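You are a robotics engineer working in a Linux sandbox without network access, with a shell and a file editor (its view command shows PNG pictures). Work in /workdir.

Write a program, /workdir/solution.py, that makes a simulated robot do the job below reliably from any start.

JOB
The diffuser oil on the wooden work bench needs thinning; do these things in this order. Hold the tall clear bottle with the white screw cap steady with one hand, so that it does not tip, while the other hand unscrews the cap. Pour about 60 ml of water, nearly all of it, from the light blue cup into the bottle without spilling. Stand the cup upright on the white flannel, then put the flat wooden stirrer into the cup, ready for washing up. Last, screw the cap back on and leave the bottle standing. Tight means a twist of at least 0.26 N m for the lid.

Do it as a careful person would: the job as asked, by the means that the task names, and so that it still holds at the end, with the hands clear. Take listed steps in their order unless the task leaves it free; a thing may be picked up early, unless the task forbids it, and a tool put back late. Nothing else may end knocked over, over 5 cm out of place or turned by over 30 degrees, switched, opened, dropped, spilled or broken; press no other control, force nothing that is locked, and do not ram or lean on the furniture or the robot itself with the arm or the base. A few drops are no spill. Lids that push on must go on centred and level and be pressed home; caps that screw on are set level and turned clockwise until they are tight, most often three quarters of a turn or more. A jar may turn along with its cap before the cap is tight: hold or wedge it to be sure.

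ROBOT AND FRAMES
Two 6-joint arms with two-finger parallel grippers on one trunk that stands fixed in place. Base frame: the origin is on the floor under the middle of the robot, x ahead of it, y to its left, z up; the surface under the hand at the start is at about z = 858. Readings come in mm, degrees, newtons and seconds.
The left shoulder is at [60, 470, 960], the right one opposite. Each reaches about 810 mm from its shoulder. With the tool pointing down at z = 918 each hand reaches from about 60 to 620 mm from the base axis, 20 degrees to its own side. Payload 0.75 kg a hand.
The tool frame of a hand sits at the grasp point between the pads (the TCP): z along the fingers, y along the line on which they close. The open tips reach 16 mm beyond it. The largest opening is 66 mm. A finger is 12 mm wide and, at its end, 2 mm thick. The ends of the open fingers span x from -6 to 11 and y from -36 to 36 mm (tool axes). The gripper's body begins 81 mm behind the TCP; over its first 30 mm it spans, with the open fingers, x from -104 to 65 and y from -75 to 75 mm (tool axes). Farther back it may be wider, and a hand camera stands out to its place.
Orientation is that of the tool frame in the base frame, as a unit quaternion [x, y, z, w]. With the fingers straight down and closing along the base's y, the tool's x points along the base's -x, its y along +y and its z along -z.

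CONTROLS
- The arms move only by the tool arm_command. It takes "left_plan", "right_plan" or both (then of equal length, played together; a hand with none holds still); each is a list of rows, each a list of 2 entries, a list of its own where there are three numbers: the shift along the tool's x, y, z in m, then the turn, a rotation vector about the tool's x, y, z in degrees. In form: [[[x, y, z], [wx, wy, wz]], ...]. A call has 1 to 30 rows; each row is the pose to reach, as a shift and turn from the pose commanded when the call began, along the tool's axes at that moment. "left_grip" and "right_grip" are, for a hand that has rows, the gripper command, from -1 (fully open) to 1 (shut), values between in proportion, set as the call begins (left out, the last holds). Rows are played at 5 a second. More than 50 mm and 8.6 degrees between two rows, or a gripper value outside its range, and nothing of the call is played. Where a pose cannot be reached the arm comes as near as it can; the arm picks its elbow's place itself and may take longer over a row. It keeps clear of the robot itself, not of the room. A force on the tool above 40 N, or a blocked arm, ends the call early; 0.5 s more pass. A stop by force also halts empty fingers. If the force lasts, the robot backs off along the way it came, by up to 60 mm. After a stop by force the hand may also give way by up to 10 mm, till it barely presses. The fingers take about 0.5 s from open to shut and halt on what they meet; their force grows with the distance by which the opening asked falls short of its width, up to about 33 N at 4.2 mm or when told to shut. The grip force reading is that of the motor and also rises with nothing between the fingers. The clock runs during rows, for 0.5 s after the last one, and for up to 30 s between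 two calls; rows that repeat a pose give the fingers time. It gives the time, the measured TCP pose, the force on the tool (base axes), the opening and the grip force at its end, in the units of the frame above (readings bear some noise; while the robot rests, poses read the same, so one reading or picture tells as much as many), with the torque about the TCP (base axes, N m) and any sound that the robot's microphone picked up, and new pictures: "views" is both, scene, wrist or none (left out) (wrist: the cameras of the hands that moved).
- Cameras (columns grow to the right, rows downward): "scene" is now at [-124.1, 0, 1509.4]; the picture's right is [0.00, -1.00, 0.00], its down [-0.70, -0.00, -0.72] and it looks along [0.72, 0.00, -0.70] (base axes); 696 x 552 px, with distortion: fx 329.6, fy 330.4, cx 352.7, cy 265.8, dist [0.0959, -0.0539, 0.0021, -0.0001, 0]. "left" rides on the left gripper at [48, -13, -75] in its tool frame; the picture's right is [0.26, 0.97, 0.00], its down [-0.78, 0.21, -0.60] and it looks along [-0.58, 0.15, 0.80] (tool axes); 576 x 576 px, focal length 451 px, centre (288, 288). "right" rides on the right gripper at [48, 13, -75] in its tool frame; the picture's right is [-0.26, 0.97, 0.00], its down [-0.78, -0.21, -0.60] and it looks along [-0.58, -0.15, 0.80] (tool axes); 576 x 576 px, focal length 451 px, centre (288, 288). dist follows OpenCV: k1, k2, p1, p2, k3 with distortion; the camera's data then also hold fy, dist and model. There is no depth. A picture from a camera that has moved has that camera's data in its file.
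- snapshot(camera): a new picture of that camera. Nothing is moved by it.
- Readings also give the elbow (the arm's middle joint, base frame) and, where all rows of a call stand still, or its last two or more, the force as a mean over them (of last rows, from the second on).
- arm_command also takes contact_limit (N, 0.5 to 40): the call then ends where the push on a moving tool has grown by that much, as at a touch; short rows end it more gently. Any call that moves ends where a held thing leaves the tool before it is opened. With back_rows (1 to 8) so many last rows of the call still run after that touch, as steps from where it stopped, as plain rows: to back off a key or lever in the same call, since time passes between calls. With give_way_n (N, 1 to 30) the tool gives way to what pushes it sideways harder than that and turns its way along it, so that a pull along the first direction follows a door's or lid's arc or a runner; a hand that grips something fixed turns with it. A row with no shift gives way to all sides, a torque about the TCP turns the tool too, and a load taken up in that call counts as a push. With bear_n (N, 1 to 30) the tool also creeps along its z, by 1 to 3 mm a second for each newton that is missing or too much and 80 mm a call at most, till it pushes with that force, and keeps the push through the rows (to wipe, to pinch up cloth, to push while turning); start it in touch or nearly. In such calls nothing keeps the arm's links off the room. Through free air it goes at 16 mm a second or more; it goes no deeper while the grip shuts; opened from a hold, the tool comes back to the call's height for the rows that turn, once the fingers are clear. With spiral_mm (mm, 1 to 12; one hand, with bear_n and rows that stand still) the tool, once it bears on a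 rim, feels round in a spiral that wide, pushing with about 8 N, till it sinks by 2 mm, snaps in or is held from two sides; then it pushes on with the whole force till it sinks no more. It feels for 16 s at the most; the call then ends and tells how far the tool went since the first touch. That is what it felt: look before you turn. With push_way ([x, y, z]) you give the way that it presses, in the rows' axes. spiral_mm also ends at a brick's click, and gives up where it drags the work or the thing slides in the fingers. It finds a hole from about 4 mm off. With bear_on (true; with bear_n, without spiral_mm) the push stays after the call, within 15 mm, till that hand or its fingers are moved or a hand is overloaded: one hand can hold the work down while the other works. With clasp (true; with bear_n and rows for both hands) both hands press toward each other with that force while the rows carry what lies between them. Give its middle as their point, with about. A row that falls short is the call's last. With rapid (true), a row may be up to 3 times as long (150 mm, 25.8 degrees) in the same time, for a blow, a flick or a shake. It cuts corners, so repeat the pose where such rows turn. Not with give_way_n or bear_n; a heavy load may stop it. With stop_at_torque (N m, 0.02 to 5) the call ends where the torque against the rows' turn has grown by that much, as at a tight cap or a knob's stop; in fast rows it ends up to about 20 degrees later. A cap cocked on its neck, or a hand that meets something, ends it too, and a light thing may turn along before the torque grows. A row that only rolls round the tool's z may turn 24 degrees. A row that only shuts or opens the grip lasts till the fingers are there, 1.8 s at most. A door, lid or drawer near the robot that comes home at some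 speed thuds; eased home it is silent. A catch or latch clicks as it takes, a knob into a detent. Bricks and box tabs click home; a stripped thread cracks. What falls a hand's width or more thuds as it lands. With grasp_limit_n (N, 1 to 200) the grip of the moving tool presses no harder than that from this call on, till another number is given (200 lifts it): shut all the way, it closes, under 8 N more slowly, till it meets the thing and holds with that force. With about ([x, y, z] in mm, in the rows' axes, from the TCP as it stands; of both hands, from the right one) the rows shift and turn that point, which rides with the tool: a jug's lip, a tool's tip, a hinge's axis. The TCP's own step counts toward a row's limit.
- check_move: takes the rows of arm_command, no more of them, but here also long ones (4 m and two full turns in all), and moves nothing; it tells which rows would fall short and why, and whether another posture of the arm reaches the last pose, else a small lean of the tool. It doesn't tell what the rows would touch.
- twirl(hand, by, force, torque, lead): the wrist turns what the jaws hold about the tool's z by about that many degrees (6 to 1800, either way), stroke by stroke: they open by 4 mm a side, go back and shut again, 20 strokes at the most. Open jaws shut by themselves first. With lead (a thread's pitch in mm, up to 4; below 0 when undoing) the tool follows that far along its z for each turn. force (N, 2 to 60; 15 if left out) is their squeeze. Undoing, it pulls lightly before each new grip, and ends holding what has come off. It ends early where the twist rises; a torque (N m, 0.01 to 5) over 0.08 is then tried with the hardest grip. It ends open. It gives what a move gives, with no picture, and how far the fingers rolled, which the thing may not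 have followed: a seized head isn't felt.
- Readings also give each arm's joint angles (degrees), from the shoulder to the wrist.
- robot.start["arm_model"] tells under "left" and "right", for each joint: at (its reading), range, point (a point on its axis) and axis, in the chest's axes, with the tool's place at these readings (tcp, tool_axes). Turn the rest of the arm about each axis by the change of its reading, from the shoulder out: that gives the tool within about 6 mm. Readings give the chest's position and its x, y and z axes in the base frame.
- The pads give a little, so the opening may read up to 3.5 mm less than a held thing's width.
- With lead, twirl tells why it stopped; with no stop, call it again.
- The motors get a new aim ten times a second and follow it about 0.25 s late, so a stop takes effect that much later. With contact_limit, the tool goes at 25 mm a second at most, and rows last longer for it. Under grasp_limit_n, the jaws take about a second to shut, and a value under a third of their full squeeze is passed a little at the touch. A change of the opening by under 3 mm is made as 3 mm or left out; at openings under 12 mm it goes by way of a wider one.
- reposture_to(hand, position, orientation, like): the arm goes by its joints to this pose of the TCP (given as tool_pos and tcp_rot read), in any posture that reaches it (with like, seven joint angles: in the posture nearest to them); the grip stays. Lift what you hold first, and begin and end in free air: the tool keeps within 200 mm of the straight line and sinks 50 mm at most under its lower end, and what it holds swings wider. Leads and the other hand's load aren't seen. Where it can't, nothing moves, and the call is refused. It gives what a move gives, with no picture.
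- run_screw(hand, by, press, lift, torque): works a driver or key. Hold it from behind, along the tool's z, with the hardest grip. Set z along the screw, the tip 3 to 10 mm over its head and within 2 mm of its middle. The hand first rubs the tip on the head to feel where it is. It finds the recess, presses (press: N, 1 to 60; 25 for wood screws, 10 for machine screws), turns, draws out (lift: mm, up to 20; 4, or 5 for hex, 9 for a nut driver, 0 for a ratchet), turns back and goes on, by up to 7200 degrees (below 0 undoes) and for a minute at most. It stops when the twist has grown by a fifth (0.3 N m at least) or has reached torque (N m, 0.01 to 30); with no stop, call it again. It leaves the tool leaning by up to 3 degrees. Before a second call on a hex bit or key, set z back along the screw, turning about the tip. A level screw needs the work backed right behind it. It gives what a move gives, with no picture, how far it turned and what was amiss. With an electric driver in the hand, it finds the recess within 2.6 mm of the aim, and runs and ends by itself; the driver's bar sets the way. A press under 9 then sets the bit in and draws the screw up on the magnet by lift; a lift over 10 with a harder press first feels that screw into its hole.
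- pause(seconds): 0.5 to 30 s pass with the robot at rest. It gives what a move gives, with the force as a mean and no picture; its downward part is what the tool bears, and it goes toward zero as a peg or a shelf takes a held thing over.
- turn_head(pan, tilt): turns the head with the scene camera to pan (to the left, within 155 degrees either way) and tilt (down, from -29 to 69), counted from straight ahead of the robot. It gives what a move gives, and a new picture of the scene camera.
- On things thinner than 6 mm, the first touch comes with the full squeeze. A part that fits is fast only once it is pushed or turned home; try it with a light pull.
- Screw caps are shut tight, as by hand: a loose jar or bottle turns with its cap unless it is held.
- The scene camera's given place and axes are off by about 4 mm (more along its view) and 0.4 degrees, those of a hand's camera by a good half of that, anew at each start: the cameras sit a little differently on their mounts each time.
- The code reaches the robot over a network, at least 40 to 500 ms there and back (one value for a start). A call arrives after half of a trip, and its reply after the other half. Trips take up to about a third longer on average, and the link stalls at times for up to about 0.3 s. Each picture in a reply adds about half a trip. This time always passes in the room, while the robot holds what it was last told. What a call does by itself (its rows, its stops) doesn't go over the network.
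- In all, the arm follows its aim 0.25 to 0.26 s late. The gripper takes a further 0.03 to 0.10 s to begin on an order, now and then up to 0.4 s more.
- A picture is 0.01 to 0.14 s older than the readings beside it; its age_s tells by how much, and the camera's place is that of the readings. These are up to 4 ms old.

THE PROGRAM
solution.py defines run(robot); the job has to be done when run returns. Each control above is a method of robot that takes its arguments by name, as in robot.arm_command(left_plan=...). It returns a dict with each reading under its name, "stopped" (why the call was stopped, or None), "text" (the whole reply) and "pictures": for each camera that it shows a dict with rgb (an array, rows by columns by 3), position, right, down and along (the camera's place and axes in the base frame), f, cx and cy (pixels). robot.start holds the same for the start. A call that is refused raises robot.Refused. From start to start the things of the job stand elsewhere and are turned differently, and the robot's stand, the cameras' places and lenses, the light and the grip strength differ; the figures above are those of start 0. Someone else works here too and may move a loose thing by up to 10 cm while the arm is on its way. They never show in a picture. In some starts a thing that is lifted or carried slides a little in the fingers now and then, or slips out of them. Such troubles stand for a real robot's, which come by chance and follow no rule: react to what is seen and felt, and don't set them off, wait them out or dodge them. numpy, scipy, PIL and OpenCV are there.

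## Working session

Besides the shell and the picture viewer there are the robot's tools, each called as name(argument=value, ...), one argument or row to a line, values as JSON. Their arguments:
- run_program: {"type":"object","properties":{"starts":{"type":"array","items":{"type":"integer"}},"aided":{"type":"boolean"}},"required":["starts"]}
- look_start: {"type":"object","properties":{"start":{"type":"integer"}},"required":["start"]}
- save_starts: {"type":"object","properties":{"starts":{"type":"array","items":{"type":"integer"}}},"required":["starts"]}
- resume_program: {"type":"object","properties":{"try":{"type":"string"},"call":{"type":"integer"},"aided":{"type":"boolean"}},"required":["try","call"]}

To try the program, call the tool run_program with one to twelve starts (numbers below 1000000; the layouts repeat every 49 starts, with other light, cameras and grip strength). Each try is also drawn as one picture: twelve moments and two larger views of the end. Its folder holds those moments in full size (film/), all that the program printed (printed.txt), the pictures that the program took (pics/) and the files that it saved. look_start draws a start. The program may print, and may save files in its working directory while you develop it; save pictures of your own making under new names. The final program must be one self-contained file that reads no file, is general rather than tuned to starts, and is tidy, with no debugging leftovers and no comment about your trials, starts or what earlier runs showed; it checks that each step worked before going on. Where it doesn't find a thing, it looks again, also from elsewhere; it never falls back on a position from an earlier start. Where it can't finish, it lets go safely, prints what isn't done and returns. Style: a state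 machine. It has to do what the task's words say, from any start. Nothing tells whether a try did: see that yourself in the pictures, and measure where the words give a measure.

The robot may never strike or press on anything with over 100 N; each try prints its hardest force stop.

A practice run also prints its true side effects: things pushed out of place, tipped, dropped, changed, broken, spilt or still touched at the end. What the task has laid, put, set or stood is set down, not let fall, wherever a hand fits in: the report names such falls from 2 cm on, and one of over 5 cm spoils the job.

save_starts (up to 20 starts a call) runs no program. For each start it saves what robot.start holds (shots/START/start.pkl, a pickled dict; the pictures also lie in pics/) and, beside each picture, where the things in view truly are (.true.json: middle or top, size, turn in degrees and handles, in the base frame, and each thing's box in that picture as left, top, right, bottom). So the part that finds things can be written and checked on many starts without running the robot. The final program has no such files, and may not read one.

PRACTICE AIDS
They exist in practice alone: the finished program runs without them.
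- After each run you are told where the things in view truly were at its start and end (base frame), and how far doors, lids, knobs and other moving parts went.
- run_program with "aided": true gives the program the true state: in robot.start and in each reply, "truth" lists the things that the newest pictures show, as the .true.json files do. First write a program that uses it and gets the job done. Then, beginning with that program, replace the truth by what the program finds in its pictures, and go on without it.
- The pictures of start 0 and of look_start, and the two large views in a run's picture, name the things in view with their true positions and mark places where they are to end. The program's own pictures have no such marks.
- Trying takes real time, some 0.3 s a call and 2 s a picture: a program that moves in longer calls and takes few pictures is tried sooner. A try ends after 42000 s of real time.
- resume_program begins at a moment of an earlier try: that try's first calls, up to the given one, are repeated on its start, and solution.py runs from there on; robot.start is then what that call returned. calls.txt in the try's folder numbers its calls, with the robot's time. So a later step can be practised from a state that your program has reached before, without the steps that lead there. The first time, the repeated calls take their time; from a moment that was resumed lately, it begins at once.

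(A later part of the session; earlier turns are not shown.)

```bash
cd /workdir/dev; sed -n 108,190p b_cam.py; sed -n 1,62p c_see.py; cat d_move.py e_plan.py
```

```text
            continue
        likeness = features[i][1] @ features[j][1].T
        own, mate = np.arange(len(likeness)), likeness.argmax(1)
        best, mutual = likeness[own, mate], likeness.argmax(0)[mate] == own
        likeness[own, mate] = 0
        clear = mutual & (1 - best < 0.66 * (1 - likeness.max(1)))
        if clear.sum() < 14:
            continue
        a, b = features[i][0][own[clear]], features[j][0][mate[clear]]
        _, agree = cv2.findEssentialMat(a[:, :2] / a[:, 2:], b[:, :2] / b[:, 2:], np.eye(3),
                                        cv2.USAC_FAST, 0.995, 0.005, 400)
        if agree is not None and agree.sum() >= 13:
            agree = agree.ravel() > 0
            numbers.append(np.tile([i, j], (agree.sum(), 1)))
            rays.append(np.stack([a[agree], b[agree]], 1))
    return np.concatenate(numbers), np.concatenate(rays)


def calibrate(views, carriers):
    """Fits the errors of arms and head so that matched rays meet. Returns the points where they do."""
    numbers, rays = match_views(views)
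    if len(numbers) < 600:
        raise Trouble("too few features to calibrate the arms")
    spread = np.concatenate([c.ERROR_SPREAD for c in carriers])
    firsts = np.cumsum([0] + [len(c.error) for c in carriers])
    shared, count = len(spread), len(views)
    jitter = np.concatenate([[0.4] * 3 + [0.06] * 3] * count)
    prior = 1 / np.r_[spread, jitter] ** 2
    state = np.zeros(len(prior))

    def place_all(values):
        for carrier, first in zip(carriers, firsts):
            carrier.error = values[first:first + len(carrier.error)].copy()
        for view in views:
            view.place()
        return np.array([v.origin for v in views]), np.array([v.pose[:3, :3] for v in views])

    for scale in np.repeat([60, 20, 8, 3, 1.2, 0.7], 2) / 450:
        origins, axes = place_all(state)
        gain = np.zeros((count, 6, shared))
        for k in range(shared):
            moved, swung = place_all(state + 0.01 * (np.arange(len(state)) == k))
            spin = Rot.from_matrix(swung @ axes.transpose(0, 2, 1)).as_rotvec(degrees=True)
            gain[:, :, k] = np.c_[moved - origins, spin] / 0.01
        gain = np.c_[gain.reshape(-1, shared), np.eye(6 * count)]
        own = state[shared:].reshape(-1, 6)
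        origins, axes = origins + own[:, :3], Rot.from_rotvec(own[:, 3:], degrees=True).as_matrix() @ axes

        ends, ways = origins[numbers], np.einsum("nkij,nkj->nki", axes[numbers], rays)
        miss = ray_miss(ends, ways)
        slope = np.zeros((len(miss), 2, 6))
        for end, k in itertools.product(range(2), range(3)):
            nudge = np.zeros((2, 3))
            nudge[end, k] = 1e-3
            slope[:, end, k] = (ray_miss(ends + nudge, ways) - miss) / 1e-3
            slope[:, end, k + 3] = (ray_miss(ends, ways + np.cross(np.radians(nudge), ways)) - miss) / 1e-3
        slope[:, 1, :3] = -slope[:, 0, :3]
        weight = 1 / (1 + (miss / scale) ** 2) * (450 / 1.0) ** 2
        columns, slope = (numbers[:, :, None] * 6 + np.arange(6)).reshape(-1, 12), slope.reshape(-1, 12)
        normal, pull = np.zeros((6 * count, 6 * count)), np.zeros(6 * count)
        np.add.at(normal, (columns[:, :, None], columns[:, None]), np.einsum("n,ni,nj->nij", weight, slope, slope))
        np.add.at(pull, columns, (weight * miss)[:, None] * slope)
        state -= np.linalg.solve(gain.T @ normal @ gain + np.diag(prior), gain.T @ pull + prior * state)
    place_all(state)
    good = np.abs(miss) < 1 / 450
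    if good.mean() < 0.5:
        raise Trouble("the arms' calibration does not fit the pictures")
    good &= np.sum(ways[:, 0] * ways[:, 1], 1) < np.cos(np.radians(12))
    across = np.eye(3) - ways[good, :, :, None] * ways[good, :, None, :]
    return np.linalg.solve(across.sum(1), (across @ ends[good, :, :, None]).sum(1))[..., 0]


def ray_miss(ends, ways):
    """The angle by which each pair of rays fails to meet."""
    base = ends[:, 1] - ends[:, 0] + 1e-6
    a, b = np.cross(base, ways[:, 0]), np.cross(base, ways[:, 1])
    return np.sum(a * ways[:, 1], 1) / np.sqrt(np.sum(a * a + b * b, 1))


# ---------------------------------------------------------------- seeing

WOOD = np.array([176.0, 138.0, 95.0])
CELL = 2.5
EDGE = np.array([1, 2, 3, 2, 0, -2, -3, -2, -1]) / 8
RIDGE = np.array([1, 2, 3, 4, 5, 4, 3, 2, 1]) / 25


def sample(image, pixels):
    """Values of an image at a table of pixels; NaN outside it."""
    return cv2.remap(image.astype(np.float32), pixels.astype(np.float32), None, cv2.INTER_LINEAR,
                     borderValue=[np.nan] * 4)


def level_grid(low, high, z, step=CELL):
    axes = np.arange(low[0], high[0], step), np.arange(low[1], high[1], step), z
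    return np.stack(np.meshgrid(*axes, indexing="ij"), -1)[:, :, 0]


def mosaic(views, shade, grid):
    """The mean shade that the views show at the points of a grid; 0 where none shows them."""
    values = np.array([sample(shade(view), view.project(grid)) for view in views])
    return np.nansum(values, 0) / (np.isfinite(values).sum(0) + 0.06 * len(views))


def balance(views, bench):
    """Gives each camera the colour gains under which the bench has the colour of wood."""
    patch = level_grid((370, -450), (560, 550), bench, 5)
    for carrier in {view.carrier for view in views}:
        colours = np.concatenate([sample(v.rgb, v.project(patch)) for v in views if v.carrier is carrier])
        colours = colours[colours.max(2) > 50]
        tint = np.median(colours / np.maximum(colours[:, 1:2], 1), 0)
        carrier.gains = (WOOD / (tint * np.median(colours[:, 1]))).astype(np.float32)


def wooden(view):
    _, red, blue = view.tints
    return ramp(np.abs(red - 0.26), 0.16, 0.11) * ramp(np.abs(blue + 0.41), 0.22, 0.16)


def woody(view):
    _, red, blue = view.tints
    return ramp(np.abs(red - 0.2), 0.22, 0.16) * ramp(np.abs(blue + 0.34), 0.3, 0.22)


def pale_wood(view):
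    level, _, blue = view.tints
    return woody(view) * (np.log(level / WOOD[2]) + blue)


def grey_wood(view):
    """Unlike paleness, this tells the stirrer from the light stripes in the bench's grain."""
    return woody(view) * 2 * (view.tints[2] + 0.373)


def light_blue(view):
    _, red, blue = view.tints
    return ramp(blue - red, -0.2, 0.25) * ramp(blue, -0.2, -0.02)


def dark_blue(view):
    _, red, blue = view.tints
# ---------------------------------------------------------------- driving the robot

MAX_OPENING, EMPTY = 66.0, 3.0
SURVEY = {
    "left": [[-6, -61, 132, 81, 72, 67], [-8, 11, 61, 78, 108, 46], [7, 18, 49, 60, 104, 55],
             [82, 5, 60, -20, 118, 87], [80, -2, 88, -63, 91, -41], [63, 13, 70, -74, 101, -120],
             [50, 20, 51, -52, 78, -153], [81, -24, 112, -68, 35, -162], [-26, -40, 106, 18, 84, -119]],
    "right": [[-5, 9, 55, 18, 112, -85], [0, 7, 76, 91, 80, 74], [-32, -55, 131, 84, 72, 116],
              [5, -60, 129, 52, 62, 68], [30, 20, 49, 38, 90, 34], [73, -9, 96, -44, 48, 163],
              [63, -15, 102, -74, 38, -83], [56, 22, 49, -50, 85, -131], [79, -16, 85, -32, 116, 13]],
}


class Driver:
    """Plays joint paths as rows, makes up for the soft joints and keeps the readings."""

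    def __init__(self, robot):
        self.robot = robot
        self.arms = {name: Arm(name, robot.start) for name in HANDS}
        for arm, other in itertools.permutations(self.arms.values()):
            arm.other = other
        self.head = Head()
        self.reply = robot.start

    def call(self, control, **arguments):
        try:
            self.reply = getattr(self.robot, control)(**arguments)
        except self.robot.Refused as refusal:
            raise Trouble(f"{control} was refused: {refusal}") from None
        for arm in self.arms.values():
            if arm.name + "_joint angles" in self.reply:
                arm.note(self.reply)
        return self.reply

    def view(self, arm):
        return View(self.robot.snapshot(camera=arm.name)["pictures"][arm.name], arm)

    def scene(self, pan=0.0, tilt=48.0):
        return View(self.call("turn_head", pan=float(pan), tilt=float(tilt))["pictures"]["scene"], self.head)

    def send(self, aims, **options):
        """Plays lists of motor aims, all of one length, for one or both arms."""
        poses = {arm: [arm.chain(q)[0] for q in [arm.aim, *rows]] for arm, rows in aims.items()}
        sizes = np.max([[gap_between(a, b) for a, b in zip(p, p[1:])] for p in poses.values()], 0)
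        parts = (sizes / [45, 7.5]).max(1).astype(int) + 1
        times = np.concatenate([k + np.arange(1, n + 1) / n for k, n in enumerate(parts)])
        aims = {arm: resample([arm.aim, *rows], np.arange(len(rows) + 1), times) for arm, rows in aims.items()}
        for batch in np.array_split(np.arange(len(times)), -(-len(times) // 30)):
            plans = {}
            for arm, rows in aims.items():
                undo = np.linalg.inv(arm.chain(arm.aim)[0])
                steps = [undo @ arm.chain(q)[0] for q in rows[batch]]
                plans[arm.name + "_plan"] = [
                    [(s[:3, 3] / 1000).tolist(), Rot.from_matrix(s[:3, :3]).as_rotvec(degrees=True).tolist()]
                    for s in steps]
            reply = self.call("arm_command", **plans, **options)
            for arm, rows in aims.items():
                arm.aim = rows[batch[-1]]
                if reply["stopped"]:
                    self.rejoin(arm)
            if reply["stopped"]:
                break
        return reply

    def rejoin(self, arm):
        """Takes up an arm's state after the robot has moved or stopped it by itself."""
        arm.goal = arm.joints
        arm.aim = arm.read - arm.trail(arm.goal, 0)
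        arm.way, arm.trim = np.zeros(6), np.zeros(6)

    def anchor(self, arm):
        """In free air: commands the present aim outright, so that later rows start from a known pose."""
        pose = arm.chain(arm.aim)[0]
        self.call("reposture_to", hand=arm.name, position=pose[:3, 3].tolist(),
                  orientation=Rot.from_matrix(pose[:3, :3]).as_quat().tolist(),
                  like=np.insert(np.degrees(arm.aim), 2, 0).tolist())
        arm.trim = np.zeros(6)

    def play(self, paths, speed=150.0, spin=36.0, **options):
        """Moves along joint paths, easing in and out; speed is in mm and spin in degrees a second."""
        paths = {arm: np.array([arm.goal, *path]) for arm, path in paths.items()}
        clocks = {}
        for arm, path in paths.items():
            poses = [arm.chain(q)[0] for q in path]
            sizes = np.array([gap_between(a, b) for a, b in zip(poses, poses[1:])]) / [speed, spin]
            swing = np.degrees(np.abs(np.diff(path, axis=0)).max(1)) / (1.6 * spin)
            clocks[arm] = np.r_[0, np.cumsum(np.maximum(sizes.max(1), swing) + 1e-6)]
        count = int(5 * max(clock[-1] for clock in clocks.values())) + 3
        pace = np.minimum(np.minimum(np.arange(count) + 1, count - np.arange(count)), 3)
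        aims = {}
        for arm, path in paths.items():
            aims[arm] = []
            for q in resample(path, clocks[arm] / clocks[arm][-1], np.cumsum(pace) / pace.sum()):
                step = q - arm.goal
                arm.way = np.clip(arm.way + step / np.radians(0.08), -1, 1)
                arm.trim = arm.trim * np.exp(-np.abs(step).max() / 0.5)
                arm.goal = q
                aims[arm].append(q - arm.zero - arm.trail(q, arm.way) + arm.trim)
        return self.send(aims, **options)

    def move(self, arm, path, **options):
        if path is None:
            raise Cramped(f"the {arm.name} arm cannot reach where it has to go")
        reply = self.play({arm: path}, **options)
        if reply["stopped"]:
            raise Trouble(f"the {arm.name} arm was stopped: {reply['stopped']}")

    def line(self, arm, *poses, **options):
        self.move(arm, arm.follow(poses, arm.goal), **options)

    def settle(self, arm, within=2.5, tries=3):
        """Trims the motors' aim until the tool rests on its goal."""
        for _ in range(tries):
            distance, angle = gap_between(arm.pose, arm.forward(arm.goal))
            short = np.clip(arm.goal - arm.joints, -0.03, 0.03)
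            short[np.abs(short) < np.radians([0.1, 0.12, 0.25, 0.35, 0.3, 0.4])] = 0
            if (distance < within and angle < 1.2) or not short.any():
                break
            arm.trim = arm.trim + np.where(short * arm.way < 0, 0.2, 0.8) * short
            arm.way = np.where(short == 0, arm.way, np.sign(short))
            self.send({arm: [arm.goal - arm.zero - arm.trail(arm.goal, arm.way) + arm.trim] * 2})

    def ease(self, arm):
        """Takes the push off a tool that has met something, without moving it."""
        arm.goal, arm.way = arm.joints, np.zeros(6)
        self.play({arm: [arm.goal]})

    def touch_down(self, arm, pose):
        """Sinks in short steps to a pose and past it, until the tool stays behind because it has met the bench."""
        before = np.inf
        for height in np.arange(1.5, -14, -2.5):
            path = arm.follow([raised(pose, height)], arm.goal)
            if not path or self.play({arm: path}, speed=15.0)["stopped"] or arm.pose[2, 3] > before - 1:
                break
            before = arm.pose[2, 3]
        if arm.pose[2, 3] > pose[2, 3] + 12:
            raise Trouble(f"the {arm.name} hand does not get down to the bench")
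        self.ease(arm)

    def leave(self, arm, pose):
        """Goes out to a pose in free air."""
        self.line(arm, pose, speed=55.0)
        arm.entry = None

    def grip(self, arm, opening):
        """Sets the fingers' opening; 0 shuts them. Returns the opening reached."""
        order = {arm.name + "_grip": float(np.clip(1 - 2 * opening / MAX_OPENING, -1, 1))}
        if opening == 0 or abs(arm.opening - opening) > 1.5:
            self.send({arm: [arm.aim] * 4}, **order)
        return arm.opening

    def survey(self):
        """Pictures of the bench from many postures of both arms, and from the head."""
        views = [self.scene(pan) for pan in (15, -15)]
        for arm in self.arms.values():
            self.anchor(arm)
        for k in range(len(SURVEY["left"])):
            paths = {arm: np.linspace(arm.goal, np.radians(SURVEY[name][k]), 20) for name, arm in self.arms.items()}
            if self.play(paths, speed=220.0)["stopped"]:
                raise Trouble("an arm was stopped while looking round")
            pictures = self.send({arm: [arm.aim] for arm in paths}, views="wrist")["pictures"]
            views += [View(pictures[arm.name], arm) for arm in paths]
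        self.play({arm: np.linspace(arm.goal, READY, 20) for arm in self.arms.values()}, speed=220.0)
        return views


def resample(path, clock, times):
    return np.array([np.interp(times, clock, column) for column in np.transpose(path)]).T


# ---------------------------------------------------------------- keeping clear

FINGER_BALLS = balls((box([-3, 6], [2.5], [12.5]), 3.5), (box([-4.5, 6], [5], [0]), 6), (box([-7, 9], [9], [-16]), 9),
                     (box([-11, 14], [13], [-33]), 13), (box([-11, 14], [16], [-52]), 16), ([0, 16, -76], 24))
HAND_BALLS = balls((box([-14, 8], [-58, -29, 0, 29, 58], [-102]), 24), ([44, 0, -92], 21), ([-50, 0, -115], 30),
                   ([-80, 0, -107], 32), ([0, 0, -135], 40), ([15, 0, -170], 45))
NO_BALLS = np.zeros((0, 4))
LEVERS = np.array([700, 700, 500, 220, 240, 120])
CLEAR = 25.0

Plan = collections.namedtuple("Plan", "cost arm stances hold path")


def cheapest(plans):
    return min(filter(None, plans), key=lambda plan: plan.cost, default=None)


def spacing(a, b):
    """The least gap between two sets of spheres."""
    return (cdist(a[:, :3], b[:, :3]) - a[:, 3:] - b[:, 3]).min(initial=np.inf)


def tip_balls(opening, thing=None, hold=None):
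    """The spheres of both fingers and of what they hold, in the tool frame."""
    finger = FINGER_BALLS + [0, opening / 2, 0, 0]
    return np.r_[finger, finger * [1, -1, 1, 1], moved(np.linalg.inv(hold), thing.body) if thing else NO_BALLS]


def link_balls(arm, q):
    """The tool's pose, and the spheres from the arm's foot to its wrist; the seventh is the elbow."""
    pose, _, points = arm.chain(q)
    links = np.c_[resample(points[1:4], [0, 5, 12], [0, *range(13)]) + arm.error[6:9], [95] + [42] * 13]
    links[0, 2] -= 50
    return frame(arm.error[6:9]) @ pose, links


def strain(arm, poses):
    """How near to its joints' limits an arm comes at the worst of some poses; infinite if there is no play left."""
    worst = 0.0
    for pose in poses:
        q = arm.posture(pose)
        margins = 0 if q is None else np.degrees(np.minimum(q - JOINT_LOW, JOINT_HIGH - q))
        if np.min(margins) < 4:
            return np.inf
        worst = max(worst, ramp(margins, np.array([15, 17, 22, 22, 24, 22]), 0) ** 2 @ [3, 4, 6, 4, 5, 4])
    return worst


class Bench:
    """The bench top: where it is bare, and how far any point is from the clutter on it.

    The spheres are the places where things of the job have been seen, which do not count as clutter.
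    """

    STEP, TALL = 8.0, 280.0

    def __init__(self, views, z, spheres):
        self.z = z
        self.grid = level_grid((100, -800), (900, 800), z, self.STEP)
        self.sides = spheres[:, 1].min(initial=-530) - 70, spheres[:, 1].max(initial=480) + 120
        apart = np.array([cdist(row[:, :2], spheres[:, :2]) - spheres[:, 3] for row in self.grid], np.float32)
        woods = {view: view.without(wooden(view), spheres) for view in views}
        levels = np.arange(0, self.TALL + 160, self.STEP)
        air = np.array([mosaic(views, woods.get, self.grid + UP * level) for level in levels[:13]]) > 0.35
        air[0] |= (apart < 20).any(2)
        specks, _ = ndimage.label(~air[0], np.ones((3, 3)))
        air[0] |= np.bincount(specks.ravel())[specks] < 5
        labels, _ = ndimage.label(ndimage.binary_opening(air[0], iterations=3))
        top = labels == 1 + np.bincount(labels.ravel())[1:].argmax()
        columns = np.flatnonzero(top.any(0) & (np.abs(self.grid[0, :, 1]) < 450))
        edge = np.polyval(np.polyfit(columns, top.argmax(0)[columns], 1), np.arange(top.shape[1]))
        depth = (np.arange(len(top))[:, None] - edge) * self.STEP
        hull = cv2.fillConvexPoly(np.zeros(top.shape, np.uint8), cv2.convexHull(np.argwhere(top.T).astype(np.int32)), 1)
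        self.inland = ndimage.binary_erosion(hull, iterations=4) * (depth > 28) * (depth < 350) * 1.0
        heights = np.where(air.any(0), air.argmax(0) * self.STEP, self.TALL) * (depth > 150)
        self.bare = (ndimage.distance_transform_edt(air[0] & (depth > 0)) - 1) * self.STEP
        filled = ndimage.grey_dilation(heights, 3)[..., None] > levels
        filled |= np.maximum.accumulate(heights == self.TALL)[..., None] & (levels < self.TALL)
        overhung = (depth > 275) & (apart[..., spheres[:, 2] > z + 150] > 210).all(2)
        filled |= overhung[..., None] & (levels > 160) & (levels <= self.TALL)
        self.distances = ndimage.distance_transform_edt(~filled) * self.STEP

    def look_up(self, table, points):
        cells = (points - self.grid[0, 0]) / self.STEP
        return ndimage.map_coordinates(table, cells.T[:table.ndim], order=1, mode="nearest")

    def side_room(self, y):
        return np.minimum(y - self.sides[0], self.sides[1] - y)

    def clearance(self, spheres):
        """The least gap between spheres and the clutter, or the sides of the space that the robot knows."""
        gaps = np.minimum(self.look_up(self.distances, spheres[:, :3]), self.side_room(spheres[:, 1]) + CLEAR)
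        return (gaps - spheres[:, 3]).min()


class Space:
    """The free space of one arm, with the other in any of the postures `beside`.

    Where `near` is given, the tips (fingers and load) may come close to these things, to the bench and to the
    other arm's tips.
    """

    def __init__(self, arm, bench, things, tips, near, beside):
        self.arm, self.bench, self.tips, self.exempt = arm, bench, tips, 0 if near is None else len(tips)
        lying = [thing for thing in things if thing.pose is not None]
        self.far = np.concatenate([NO_BALLS] + [t.spheres for t in lying if t not in (near or ())])
        self.near = np.concatenate([NO_BALLS] + [t.spheres for t in lying if t in (near or ())])
        for pose, links in (link_balls(arm.other, q) for q in beside):
            self.far = np.r_[self.far, links, moved(pose, HAND_BALLS)]
            self.near = np.r_[self.near, moved(pose, tip_balls(MAX_OPENING, arm.other.thing, arm.other.hold))]

    def room(self, q):
        pose, links = link_balls(self.arm, q)
        hand = moved(pose, np.r_[self.tips, HAND_BALLS])
        whole = np.r_[hand, links[5:]]
        wary = whole[self.exempt:]
        return min(self.bench.clearance(whole), spacing(whole, self.far), spacing(wary, self.near),
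                   (wary[:, 2] - wary[:, 3]).min() - self.bench.z, spacing(hand[:-2], links) + CLEAR,
                   self.bench.side_room(links[6, 1]) - 85)

    def plans(self, scripts, toward=None):
        """Plans, the cheapest first, for those scripts (cost, stances of a thing, hold on it) that can be played.

        Those that begin near the posture `toward` are preferred.
        """
        queue = []
        for k, (cost, stances, hold) in enumerate(scripts):
            cost += strain(self.arm, (s @ hold for s in stances))
            if cost < np.inf:
                way = 0 if toward is None else np.linalg.norm((self.arm.posture(stances[0] @ hold) - toward) * LEVERS)
                queue.append((cost + way / 300, k, stances, hold, None))
        heapq.heapify(queue)
        while queue:
            cost, k, stances, hold, path = heapq.heappop(queue)
            if path:
                yield Plan(cost, self.arm, stances, hold, path)
                continue
            path = self.arm.follow([s @ hold for s in stances[1:]], self.arm.posture(stances[0] @ hold))
            room = min(map(self.room, path[:-1:2] + path[-1:])) if path else 0
            if room > 6:
                heapq.heappush(queue, (cost + 4 * ramp(room, 28, 6) ** 2, k, stances, hold, path))

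    def route(self, start, goal, upright=None):
        """A clear joint path between two postures, or None. `upright` is a tool axis that has to keep pointing up."""
        ends = np.array([start, goal])
        slack = np.array([self.room(q) - 2 for q in ends])

        def lean(q):
            return 0 if upright is None else np.degrees(np.arccos(0.9999 * self.arm.chain(q)[0][2, :3] @ upright))

        def fits(q):
            if lean(q) > most_lean:
                return False
            return self.room(q) >= min(clear, *(slack + 0.1 * np.linalg.norm((ends - q) * LEVERS, axis=1)))

        def leg(i, j):
            return np.linspace(nodes[i], nodes[j], int(np.linalg.norm((nodes[i] - nodes[j]) * LEVERS) / 18) + 2)[1:]

        most_lean = max(24, lean(start) + 3)
        for count, clear in ((0, CLEAR), (40, CLEAR), (200, CLEAR), (240, CLEAR / 2), (60, CLEAR / 4)):
            nodes = np.array([start, goal, *filter(fits, self.vias(ends, upright, count))])
            lengths, proven = cdist(nodes * LEVERS, nodes * LEVERS) + 60, set()
            for _ in range(1 + 6 * count):
                nexts = dijkstra(lengths, indices=1, return_predecessors=True)[1]
                if nexts[0] < 0:
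                    break
                legs = [(0, nexts[0])]
                while legs[-1][1] != 1:
                    legs.append((legs[-1][1], nexts[legs[-1][1]]))
                for i, j in sorted(set(legs) - proven):
                    if not all(map(fits, [*leg(i, j)[3::6], *leg(i, j)])):
                        lengths[i, j] = lengths[j, i] = 0
                        break
                    proven.add((i, j))
                else:
                    self.arm.passed.extend(nodes[i] for i, _ in legs)
                    return np.concatenate([leg(i, j) for i, j in legs])
        return None

    def vias(self, ends, upright, count):
        """Postures by which a route might go: off both ends, at random between them, and where the arm has been."""
        poses = [raised(backed(self.arm.forward(q), back), up)
                 for q in ends for back in (0, 70) for up in (15, 70, 150, 240)][:count]
        chance = np.random.default_rng(count)
        for u in chance.uniform(size=count):
            pose = self.arm.forward([1 - u, u] @ ends + chance.normal(size=6) * (0.2 + count / 1000))
            if upright is not None:
                pose[:3, :3] = righting(pose[:3, :3] @ upright) @ pose[:3, :3]
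            poses.append(raised(pose, chance.uniform(0, 200)))
        postures = [self.arm.posture(pose) for pose in poses if pose[2, 3] < self.bench.z + 450]
        return [q for q in postures if q is not None] + list(self.arm.passed)[:count]
```

```bash
cd /workdir/dev; cat f_hand.py
```

```text
# ---------------------------------------------------------------- finding, fetching and putting down

SURE, SHIFTED = 0.2, 18.0
BENCH_TOP = (170, -700), (730, 700)


def withdrawn(stance, hold, distance):
    """The stance that goes with the tool backed off along its fingers."""
    return stance @ frame(-hold[:3, 2] * distance)


class Handler(Driver):
    """Looks for the things and moves them about. A `use` is a function from an arm and a hold to a plan or None."""

    def __init__(self, robot):
        super().__init__(robot)
        self.things = Cup(), Bottle(), Stirrer(), Flannel(), Cap()
        self.cup, self.bottle, self.stirrer, self.flannel, self.cap = self.things
        self.views, self.visited, self.bench, self.missed = [], NO_BALLS, None, None
        self.chance, self.latest = np.random.default_rng(0), self.arms["left"]
        self.whim = np.zeros(3)

    def carrier(self, thing):
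        return next((arm for arm in self.arms.values() if arm.thing is thing), None)

    def space(self, arm, tips, near=None, beside=(READY,)):
        return Space(arm, self.bench, self.things, tips, near, beside)

    def present_space(self, arm, beside=()):
        return self.space(arm, tip_balls(arm.opening, arm.thing, arm.hold), beside=[arm.other.goal, *beside])

    def travel(self, arm, goal):
        """Goes to a posture through free air."""
        arm.entry = None
        if not np.allclose(arm.goal, goal, atol=1e-3):
            upright = arm.hold[2, :3] if arm.thing and arm.thing.spills else None
            self.move(arm, self.present_space(arm).route(arm.goal, goal, upright), speed=150.0 if arm.thing else 220.0)
        arm.entry, self.latest = arm.forward(goal), arm

    def enter(self, plans):
        """Goes to where the first plan begins to which there is a way. Returns that plan, or None."""
        for plan in itertools.islice(plans, 5):
            with contextlib.suppress(Cramped):
                self.travel(plan.arm, plan.path[0])
                return plan
        return None

    def back_off(self, arm):
        """After a trouble: notes a lost load, opens an empty hand and goes out the way it came in."""
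        if arm.thing and self.grip(arm, 0) < EMPTY:
            self.lose(arm.thing, arm.pose[:3, 3])
            arm.thing = None
        if not arm.thing:
            self.grip(arm, MAX_OPENING)
        if arm.entry is not None and arm.follow([arm.entry], arm.goal):
            self.leave(arm, arm.entry)

    def retire(self, arm):
        """Takes an arm out of the way, and keeps upright what can spill."""
        if arm.thing and arm.thing.spills:
            scripts = [(z / 100 - y / 50, [turned(frame((380, arm.side * y, self.bench.z + z)), spin)], arm.hold)
                       for y, z, spin in itertools.product((260, 430), (40, 140), range(0, 360, 20))]
            self.enter(self.present_space(arm).plans(scripts, arm.goal))
        else:
            self.travel(arm, READY)

    def park(self):
        """Retires both arms; if it can, the one that came last goes first."""
        first = self.latest
        try:
            self.retire(first)
        except Cramped:
            first = first.other
            self.retire(first)
        self.retire(first.other)

    # looking

    def look(self, arm, point, toward=None, apart=None, dip=36, beside=()):
        """A view of a point by an empty hand, from near the posture `toward` and another side than the view `apart`.

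        The hand stays clear of the path `beside`, which the other arm has before it.
        The `whim` favours one way of looking, so that a step that is tried again gets other pictures.
        """
        space, eye, scripts = self.present_space(arm, beside[::-4]), np.linalg.inv(arm.eye()), []
        screens = np.r_[space.far, space.near]
        screens = screens[np.linalg.norm(screens[:, :2] - point[:2], axis=1) > 45]
        for distance, heading, pitch in itertools.product((260, 340, 450, 600), range(-140, 141, 14), (24, 38, 52, 66)):
            way = tool_axes(heading, pitch)[:, 2]
            sight = balls((np.linspace(point - way * 50, point - way * distance, 20), 0))
            cost = distance / 70 + 8 * ramp(spacing(sight, screens), 35, 0) + ((pitch - dip) / 20) ** 2
            cost -= way @ self.whim
            if apart:
                cost += 8 * ramp(np.degrees(np.arccos(way @ apart.pose[:3, 2] * 0.9999)), 55, 0)
            scripts += [(cost, [frame(point - way * distance, tool_axes(heading, pitch, r))], eye) for r in (-90, 90)]
        self.enter(space.plans(scripts, arm.goal if toward is None else toward))
        return self.view(arm)

    def look_round(self):
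        """Views of the whole bench by the head and by the empty hands, from other places each time."""
        views = []
        for arm in [arm for arm in self.arms.values() if not arm.thing]:
            for y in (420, 230, 40):
                point = np.array([430, arm.side * y, self.bench.z + 120]) + self.chance.uniform(-50, 50, 3)
                views.append(self.look(arm, point, dip=55))
            self.travel(arm, READY)
        return views + [self.scene(pan) for pan in (20, -20)]

    def map_bench(self, z):
        for thing in self.things:
            if thing.pose is not None and cdist(thing.spheres, self.visited).min(1, initial=np.inf).max() > 6:
                self.visited = np.r_[self.visited, thing.spheres]
        self.bench = Bench(self.views, z, self.visited)

    def seek(self, thing, views, anywhere=False):
        """Locates a thing on the bench top, away from its edges: round where it was last, or anywhere."""
        if anywhere:
            grid, near = level_grid(*BENCH_TOP, self.bench.z), True
        else:
            grid = level_grid(thing.place - 220, thing.place + 220, thing.place[2])
            near = np.linalg.norm(grid - thing.place, axis=2) < 125
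        inland = self.bench.look_up(self.bench.inland, grid).T > 0.5
        return locate(thing, views, grid, near & inland, None if anywhere else thing.pose)

    def find(self, things, views):
        """Locates things. Only those not seen yet and the one that has been `missed` may be far off."""
        for thing in things:
            pose, sureness = self.seek(thing, views, thing.pose is None or thing is self.missed)
            if sureness > SURE:
                thing.pose = pose

    def find_again(self):
        """Locates anew whatever lies on the bench and is still needed."""
        self.find([thing for thing in self.things if thing.pose is not None and not thing.done], self.look_round())
        self.map_bench(self.bench.z)

    def lose(self, thing, place):
        """Notes that a thing has fallen to the bench somewhere round a place."""
        self.missed, thing.pose, thing.done = thing, frame([*place[:2], self.bench.z]), False

    def confirm(self, thing, views):
        """Makes sure that a thing is about where it was, and refines its pose."""
        pose, sureness = self.seek(thing, views)
        distance, angle = gap_between(pose, thing.pose)
        stayed = sureness > SURE and max(distance, angle * thing.flat) < SHIFTED
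        self.missed = thing
        if stayed or sureness > 2 * SURE:
            thing.pose, self.missed = pose, None
        if not stayed:
            raise Trouble(f"the {thing.name} is not where it was expected")

    def check_hold(self, arm):
        """Measures how the thing sits in the fingers, by the hand's own camera if that can tell."""
        view, thing, before = self.view(arm), arm.thing, arm.hold
        if arm.opening < EMPTY:
            raise Trouble(f"the {thing.name} has left the fingers")

        def fit(inward, down, degrees):
            hold = nudged(frame((inward, 0, down)) @ before, (0, 0, 0, 0, degrees, 0))
            return fit_held(thing, [view], arm.pose @ np.linalg.inv(hold), [5, 0.2, 5, 0.3, 3, 0.3])

        def merit(found):
            return found[1] + 0.6 * view.sees(apply(found[0], thing.shapes[0])).mean() + 0.05 * (found is first)

        pose, share = first = fit(0, 0, 0)
        if share < 0.66 or max(gap_between(pose, arm.load_pose)) > 10:
            slid = [found for found in itertools.starmap(fit, thing.slides) if found[1] > 0.62]
            pose, share = max([first, *slid], key=merit)
            if thing is self.cup and share < 0.8:
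                pose, share = self.view_cup(arm)
        if share > 0.5:
            arm.hold = np.linalg.inv(pose) @ arm.pose
        if max(gap_between(before, arm.hold)) > SHIFTED:
            raise Trouble(f"the {thing.name} has slid in the fingers")

    def view_cup(self, arm):
        """Fits the held cup, however it hangs in the fingers, to views by the other hand and the head."""
        posture, point = arm.other.goal, arm.pose[:3, 3]
        views = [self.scene(), self.look(arm.other, point)]
        views.append(self.look(arm.other, point, apart=views[1]))
        self.travel(arm.other, posture)
        return fit_hanging(self.cup, views, arm.pose)

    def sight_up(self, plan, target, height):
        """Views a held thing and its target together, from two sides, with the other hand, and corrects both.

        Returns the plan's stances, shifted along with the target.
        """
        arm, before = plan.arm, target.place
        views = [self.look(arm.other, before + UP * height, beside=plan.path)]
        views.append(self.look(arm.other, before + UP * height, apart=views[0], beside=plan.path))
        self.confirm(target, views + [self.scene()])
        target.pose, _ = fit_outline(target.parts, views, target.pose, [3, 3, 3, 0, 0, 3], (3, 2, 1.5))
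        self.check_hold(arm)
        seen, share = fit_held(arm.thing, views, arm.load_pose, [3, 3, 4, 1, 2, 1])
        if share > 0.3:
            arm.hold = np.linalg.inv(seen) @ arm.pose
        elif arm.thing.spills:
            raise Trouble(f"the {arm.thing.name} is not to be seen in the hand")
        return frame(target.place - before) @ plan.stances

    def watch_hold(self, arm):
        """After sighting up: one more view by the other hand. Tells whether the thing has slid in the fingers."""
        seen, share = fit_held(arm.thing, [self.view(arm.other)], arm.load_pose, [3, 0.3, 3, 0.3, 3, 0.3])
        slid = share > 0.7 and max(gap_between(seen, arm.load_pose)) > 4
        if slid:
            arm.hold = np.linalg.inv(seen) @ arm.pose
        return slid

    # taking

    def graspings(self, arm, thing, grips, pose=None):
        """Plans to come in on a thing in one of some grips and to lift it."""
        stances = [turned(thing.pose if pose is None else pose, spin) for spin in thing.spins]
        scripts = [(cost, [withdrawn(s, hold, thing.stand_off), s, raised(s, 45)], hold)
                   for s in stances for cost, hold in grips]
        return self.space(arm, tip_balls(thing.span), [thing, self.flannel]).plans(scripts)

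    def surround(self, thing, plan):
        """Brings open fingers round a thing, watching it on the way. Returns the tool's pose as it should be."""
        if plan is None:
            raise Cramped(f"the {thing.name} is out of reach")
        arm, grip = plan.arm, np.linalg.inv(thing.datum) @ plan.stances[1] @ plan.hold
        self.grip(arm, MAX_OPENING)
        self.confirm(thing, [self.look(arm, thing.spheres[:, :3].mean(0), plan.path[0], dip=45), self.scene()])
        self.grip(arm, thing.span)
        self.travel(arm, plan.path[0])
        for distance in (28, 11 * thing.flat):
            pose, share = thing.fit_near(self.view(arm))
            if share < 0.35 or gap_between(pose, thing.pose)[0] > SHIFTED:
                self.missed = thing
                raise Trouble(f"the {thing.name} is not in front of the fingers")
            thing.pose = pose
            tool = thing.datum @ grip
            self.line(arm, backed(tool, distance + 20), backed(tool, distance), speed=50.0)
            self.settle(arm, tries=2)
        if thing.flat:
            self.touch_down(arm, tool)
        return tool

    def shut(self, arm, thing):
        if abs(self.grip(arm, 0) - thing.girth) > 4:
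            self.missed = thing
            raise Trouble(f"the fingers have missed the {thing.name}")

    def pick(self, thing, grips):
        """Lifts a thing in one of the grips listed for each arm."""
        plan = cheapest(next(self.graspings(arm, thing, grips[arm]), None) for arm in grips)
        wanted, arm = self.surround(thing, plan), plan.arm
        self.shut(arm, thing)
        arm.thing, arm.hold, thing.pose = thing, plan.hold @ np.linalg.inv(wanted) @ arm.pose, None
        arm.hold[1, 3] = 0
        self.leave(arm, raised(wanted, 45))
        self.check_hold(arm)
        return arm

    def fetch(self, thing, use):
        """Gets a thing into a hand that can use it, by way of the bench if need be. Returns the plan for the use."""
        self.empty_hands(but=thing)
        plans = {arm: [(cost, hold, use(arm, hold)) for cost, hold in thing.grips] for arm in self.arms.values()}
        apt = {arm: [(cost + plan.cost, hold) for cost, hold, plan in plans[arm] if plan] for arm in plans}
        others = [(12 + cost / 4, hold) for cost, hold in thing.grips]
        for _ in range(4):
            if not any(apt.values()):
                break
            arm = self.carrier(thing) or self.pick(thing, {a: apt[a] + others for a in apt})
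            plan = use(arm, arm.hold)
            if plan:
                return plan
            apt[arm] = [(cost, hold) for cost, hold in apt[arm] if max(gap_between(hold, arm.hold)) > 5]
            self.put_aside(arm, lambda pose: cheapest(next(self.graspings(a, thing, apt[a], pose), None) for a in apt))
        raise Cramped(f"no hand can take the {thing.name} where it has to go")

    # putting down

    def puttings(self, arm, thing, hold, places, near=()):
        """Plans to set a thing down at one of some places (cost, pose) and to back off."""
        scripts = [(cost, [raised(s, 45), s, withdrawn(s, hold, thing.stand_off)], hold)
                   for cost, pose in places for s in (turned(pose, spin) for spin in range(0, 360, 15))]
        return self.space(arm, tip_balls(thing.span, thing, hold), near).plans(scripts, arm.thing and arm.goal)

    def put(self, plan):
        """From above the planned place: sets the thing down and lets go."""
        arm, stance = plan.arm, plan.stances[1]
        self.check_hold(arm)
        self.line(arm, raised(stance, 25) @ arm.hold, raised(stance, 8) @ arm.hold, speed=50.0)
        self.touch_down(arm, stance @ arm.hold)
        self.let_go(arm, stance)

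    def let_go(self, arm, stance):
        thing, arm.thing = arm.thing, None
        thing.pose = stance
        self.grip(arm, thing.span)
        self.leave(arm, backed(stance @ arm.hold, thing.stand_off))

    def put_aside(self, arm, taking, toward=(400, 0), shunned=()):
        """Sets the held thing down on the bare bench, where `taking` gives a good plan for what comes next."""
        thing = arm.thing
        others = np.concatenate([t.spheres for t in self.things if t.pose is not None])
        spots = level_grid((260, -390), (600, 450), self.bench.z, 30).reshape(-1, 3)
        gaps = (cdist(spots[:, :2], others[:, :2]) - others[:, 3]).min(1)
        costs = (5 * ramp(gaps, 150, 40) + np.linalg.norm(spots[:, :2] - toward, axis=1) / 120
                 + sum(10 * ramp(np.linalg.norm(spots - place, axis=1), 130, 40) for place in shunned))
        free = (gaps > 45) & (self.bench.look_up(self.bench.bare, spots) > 50)
        options = []
        for k in sorted(np.flatnonzero(free), key=costs.__getitem__):
            places = [(costs[k] + height, frame(spots[k] + UP * height)) for height in (0, 12)]
            plans = self.puttings(arm, thing, arm.hold, places)
            for plan in itertools.islice(plans, 12 if thing.flat else 1):
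                if self.bench.look_up(self.bench.bare, apply(plan.stances[1], thing.body[:, :3])).min() > 8:
                    sequel = taking(plan.stances[1])
                    options += [plan._replace(cost=plan.cost + sequel.cost)] if sequel else []
            if len(options) > 15:
                break
        plan = self.enter(sorted(options, key=lambda plan: plan.cost))
        if plan is None:
            raise Cramped(f"there is no place to put the {thing.name} down")
        self.put(plan)
        self.park()

    def empty_hands(self, but=None):
        """Each hand lays what it carries down on its own side, where it can take it again."""
        for arm in self.arms.values():
            thing = arm.thing
            if thing not in (None, but):
                self.put_aside(arm, lambda pose: next(self.graspings(arm, thing, thing.grips, pose), None),
                               (420, 330 * arm.side))
```

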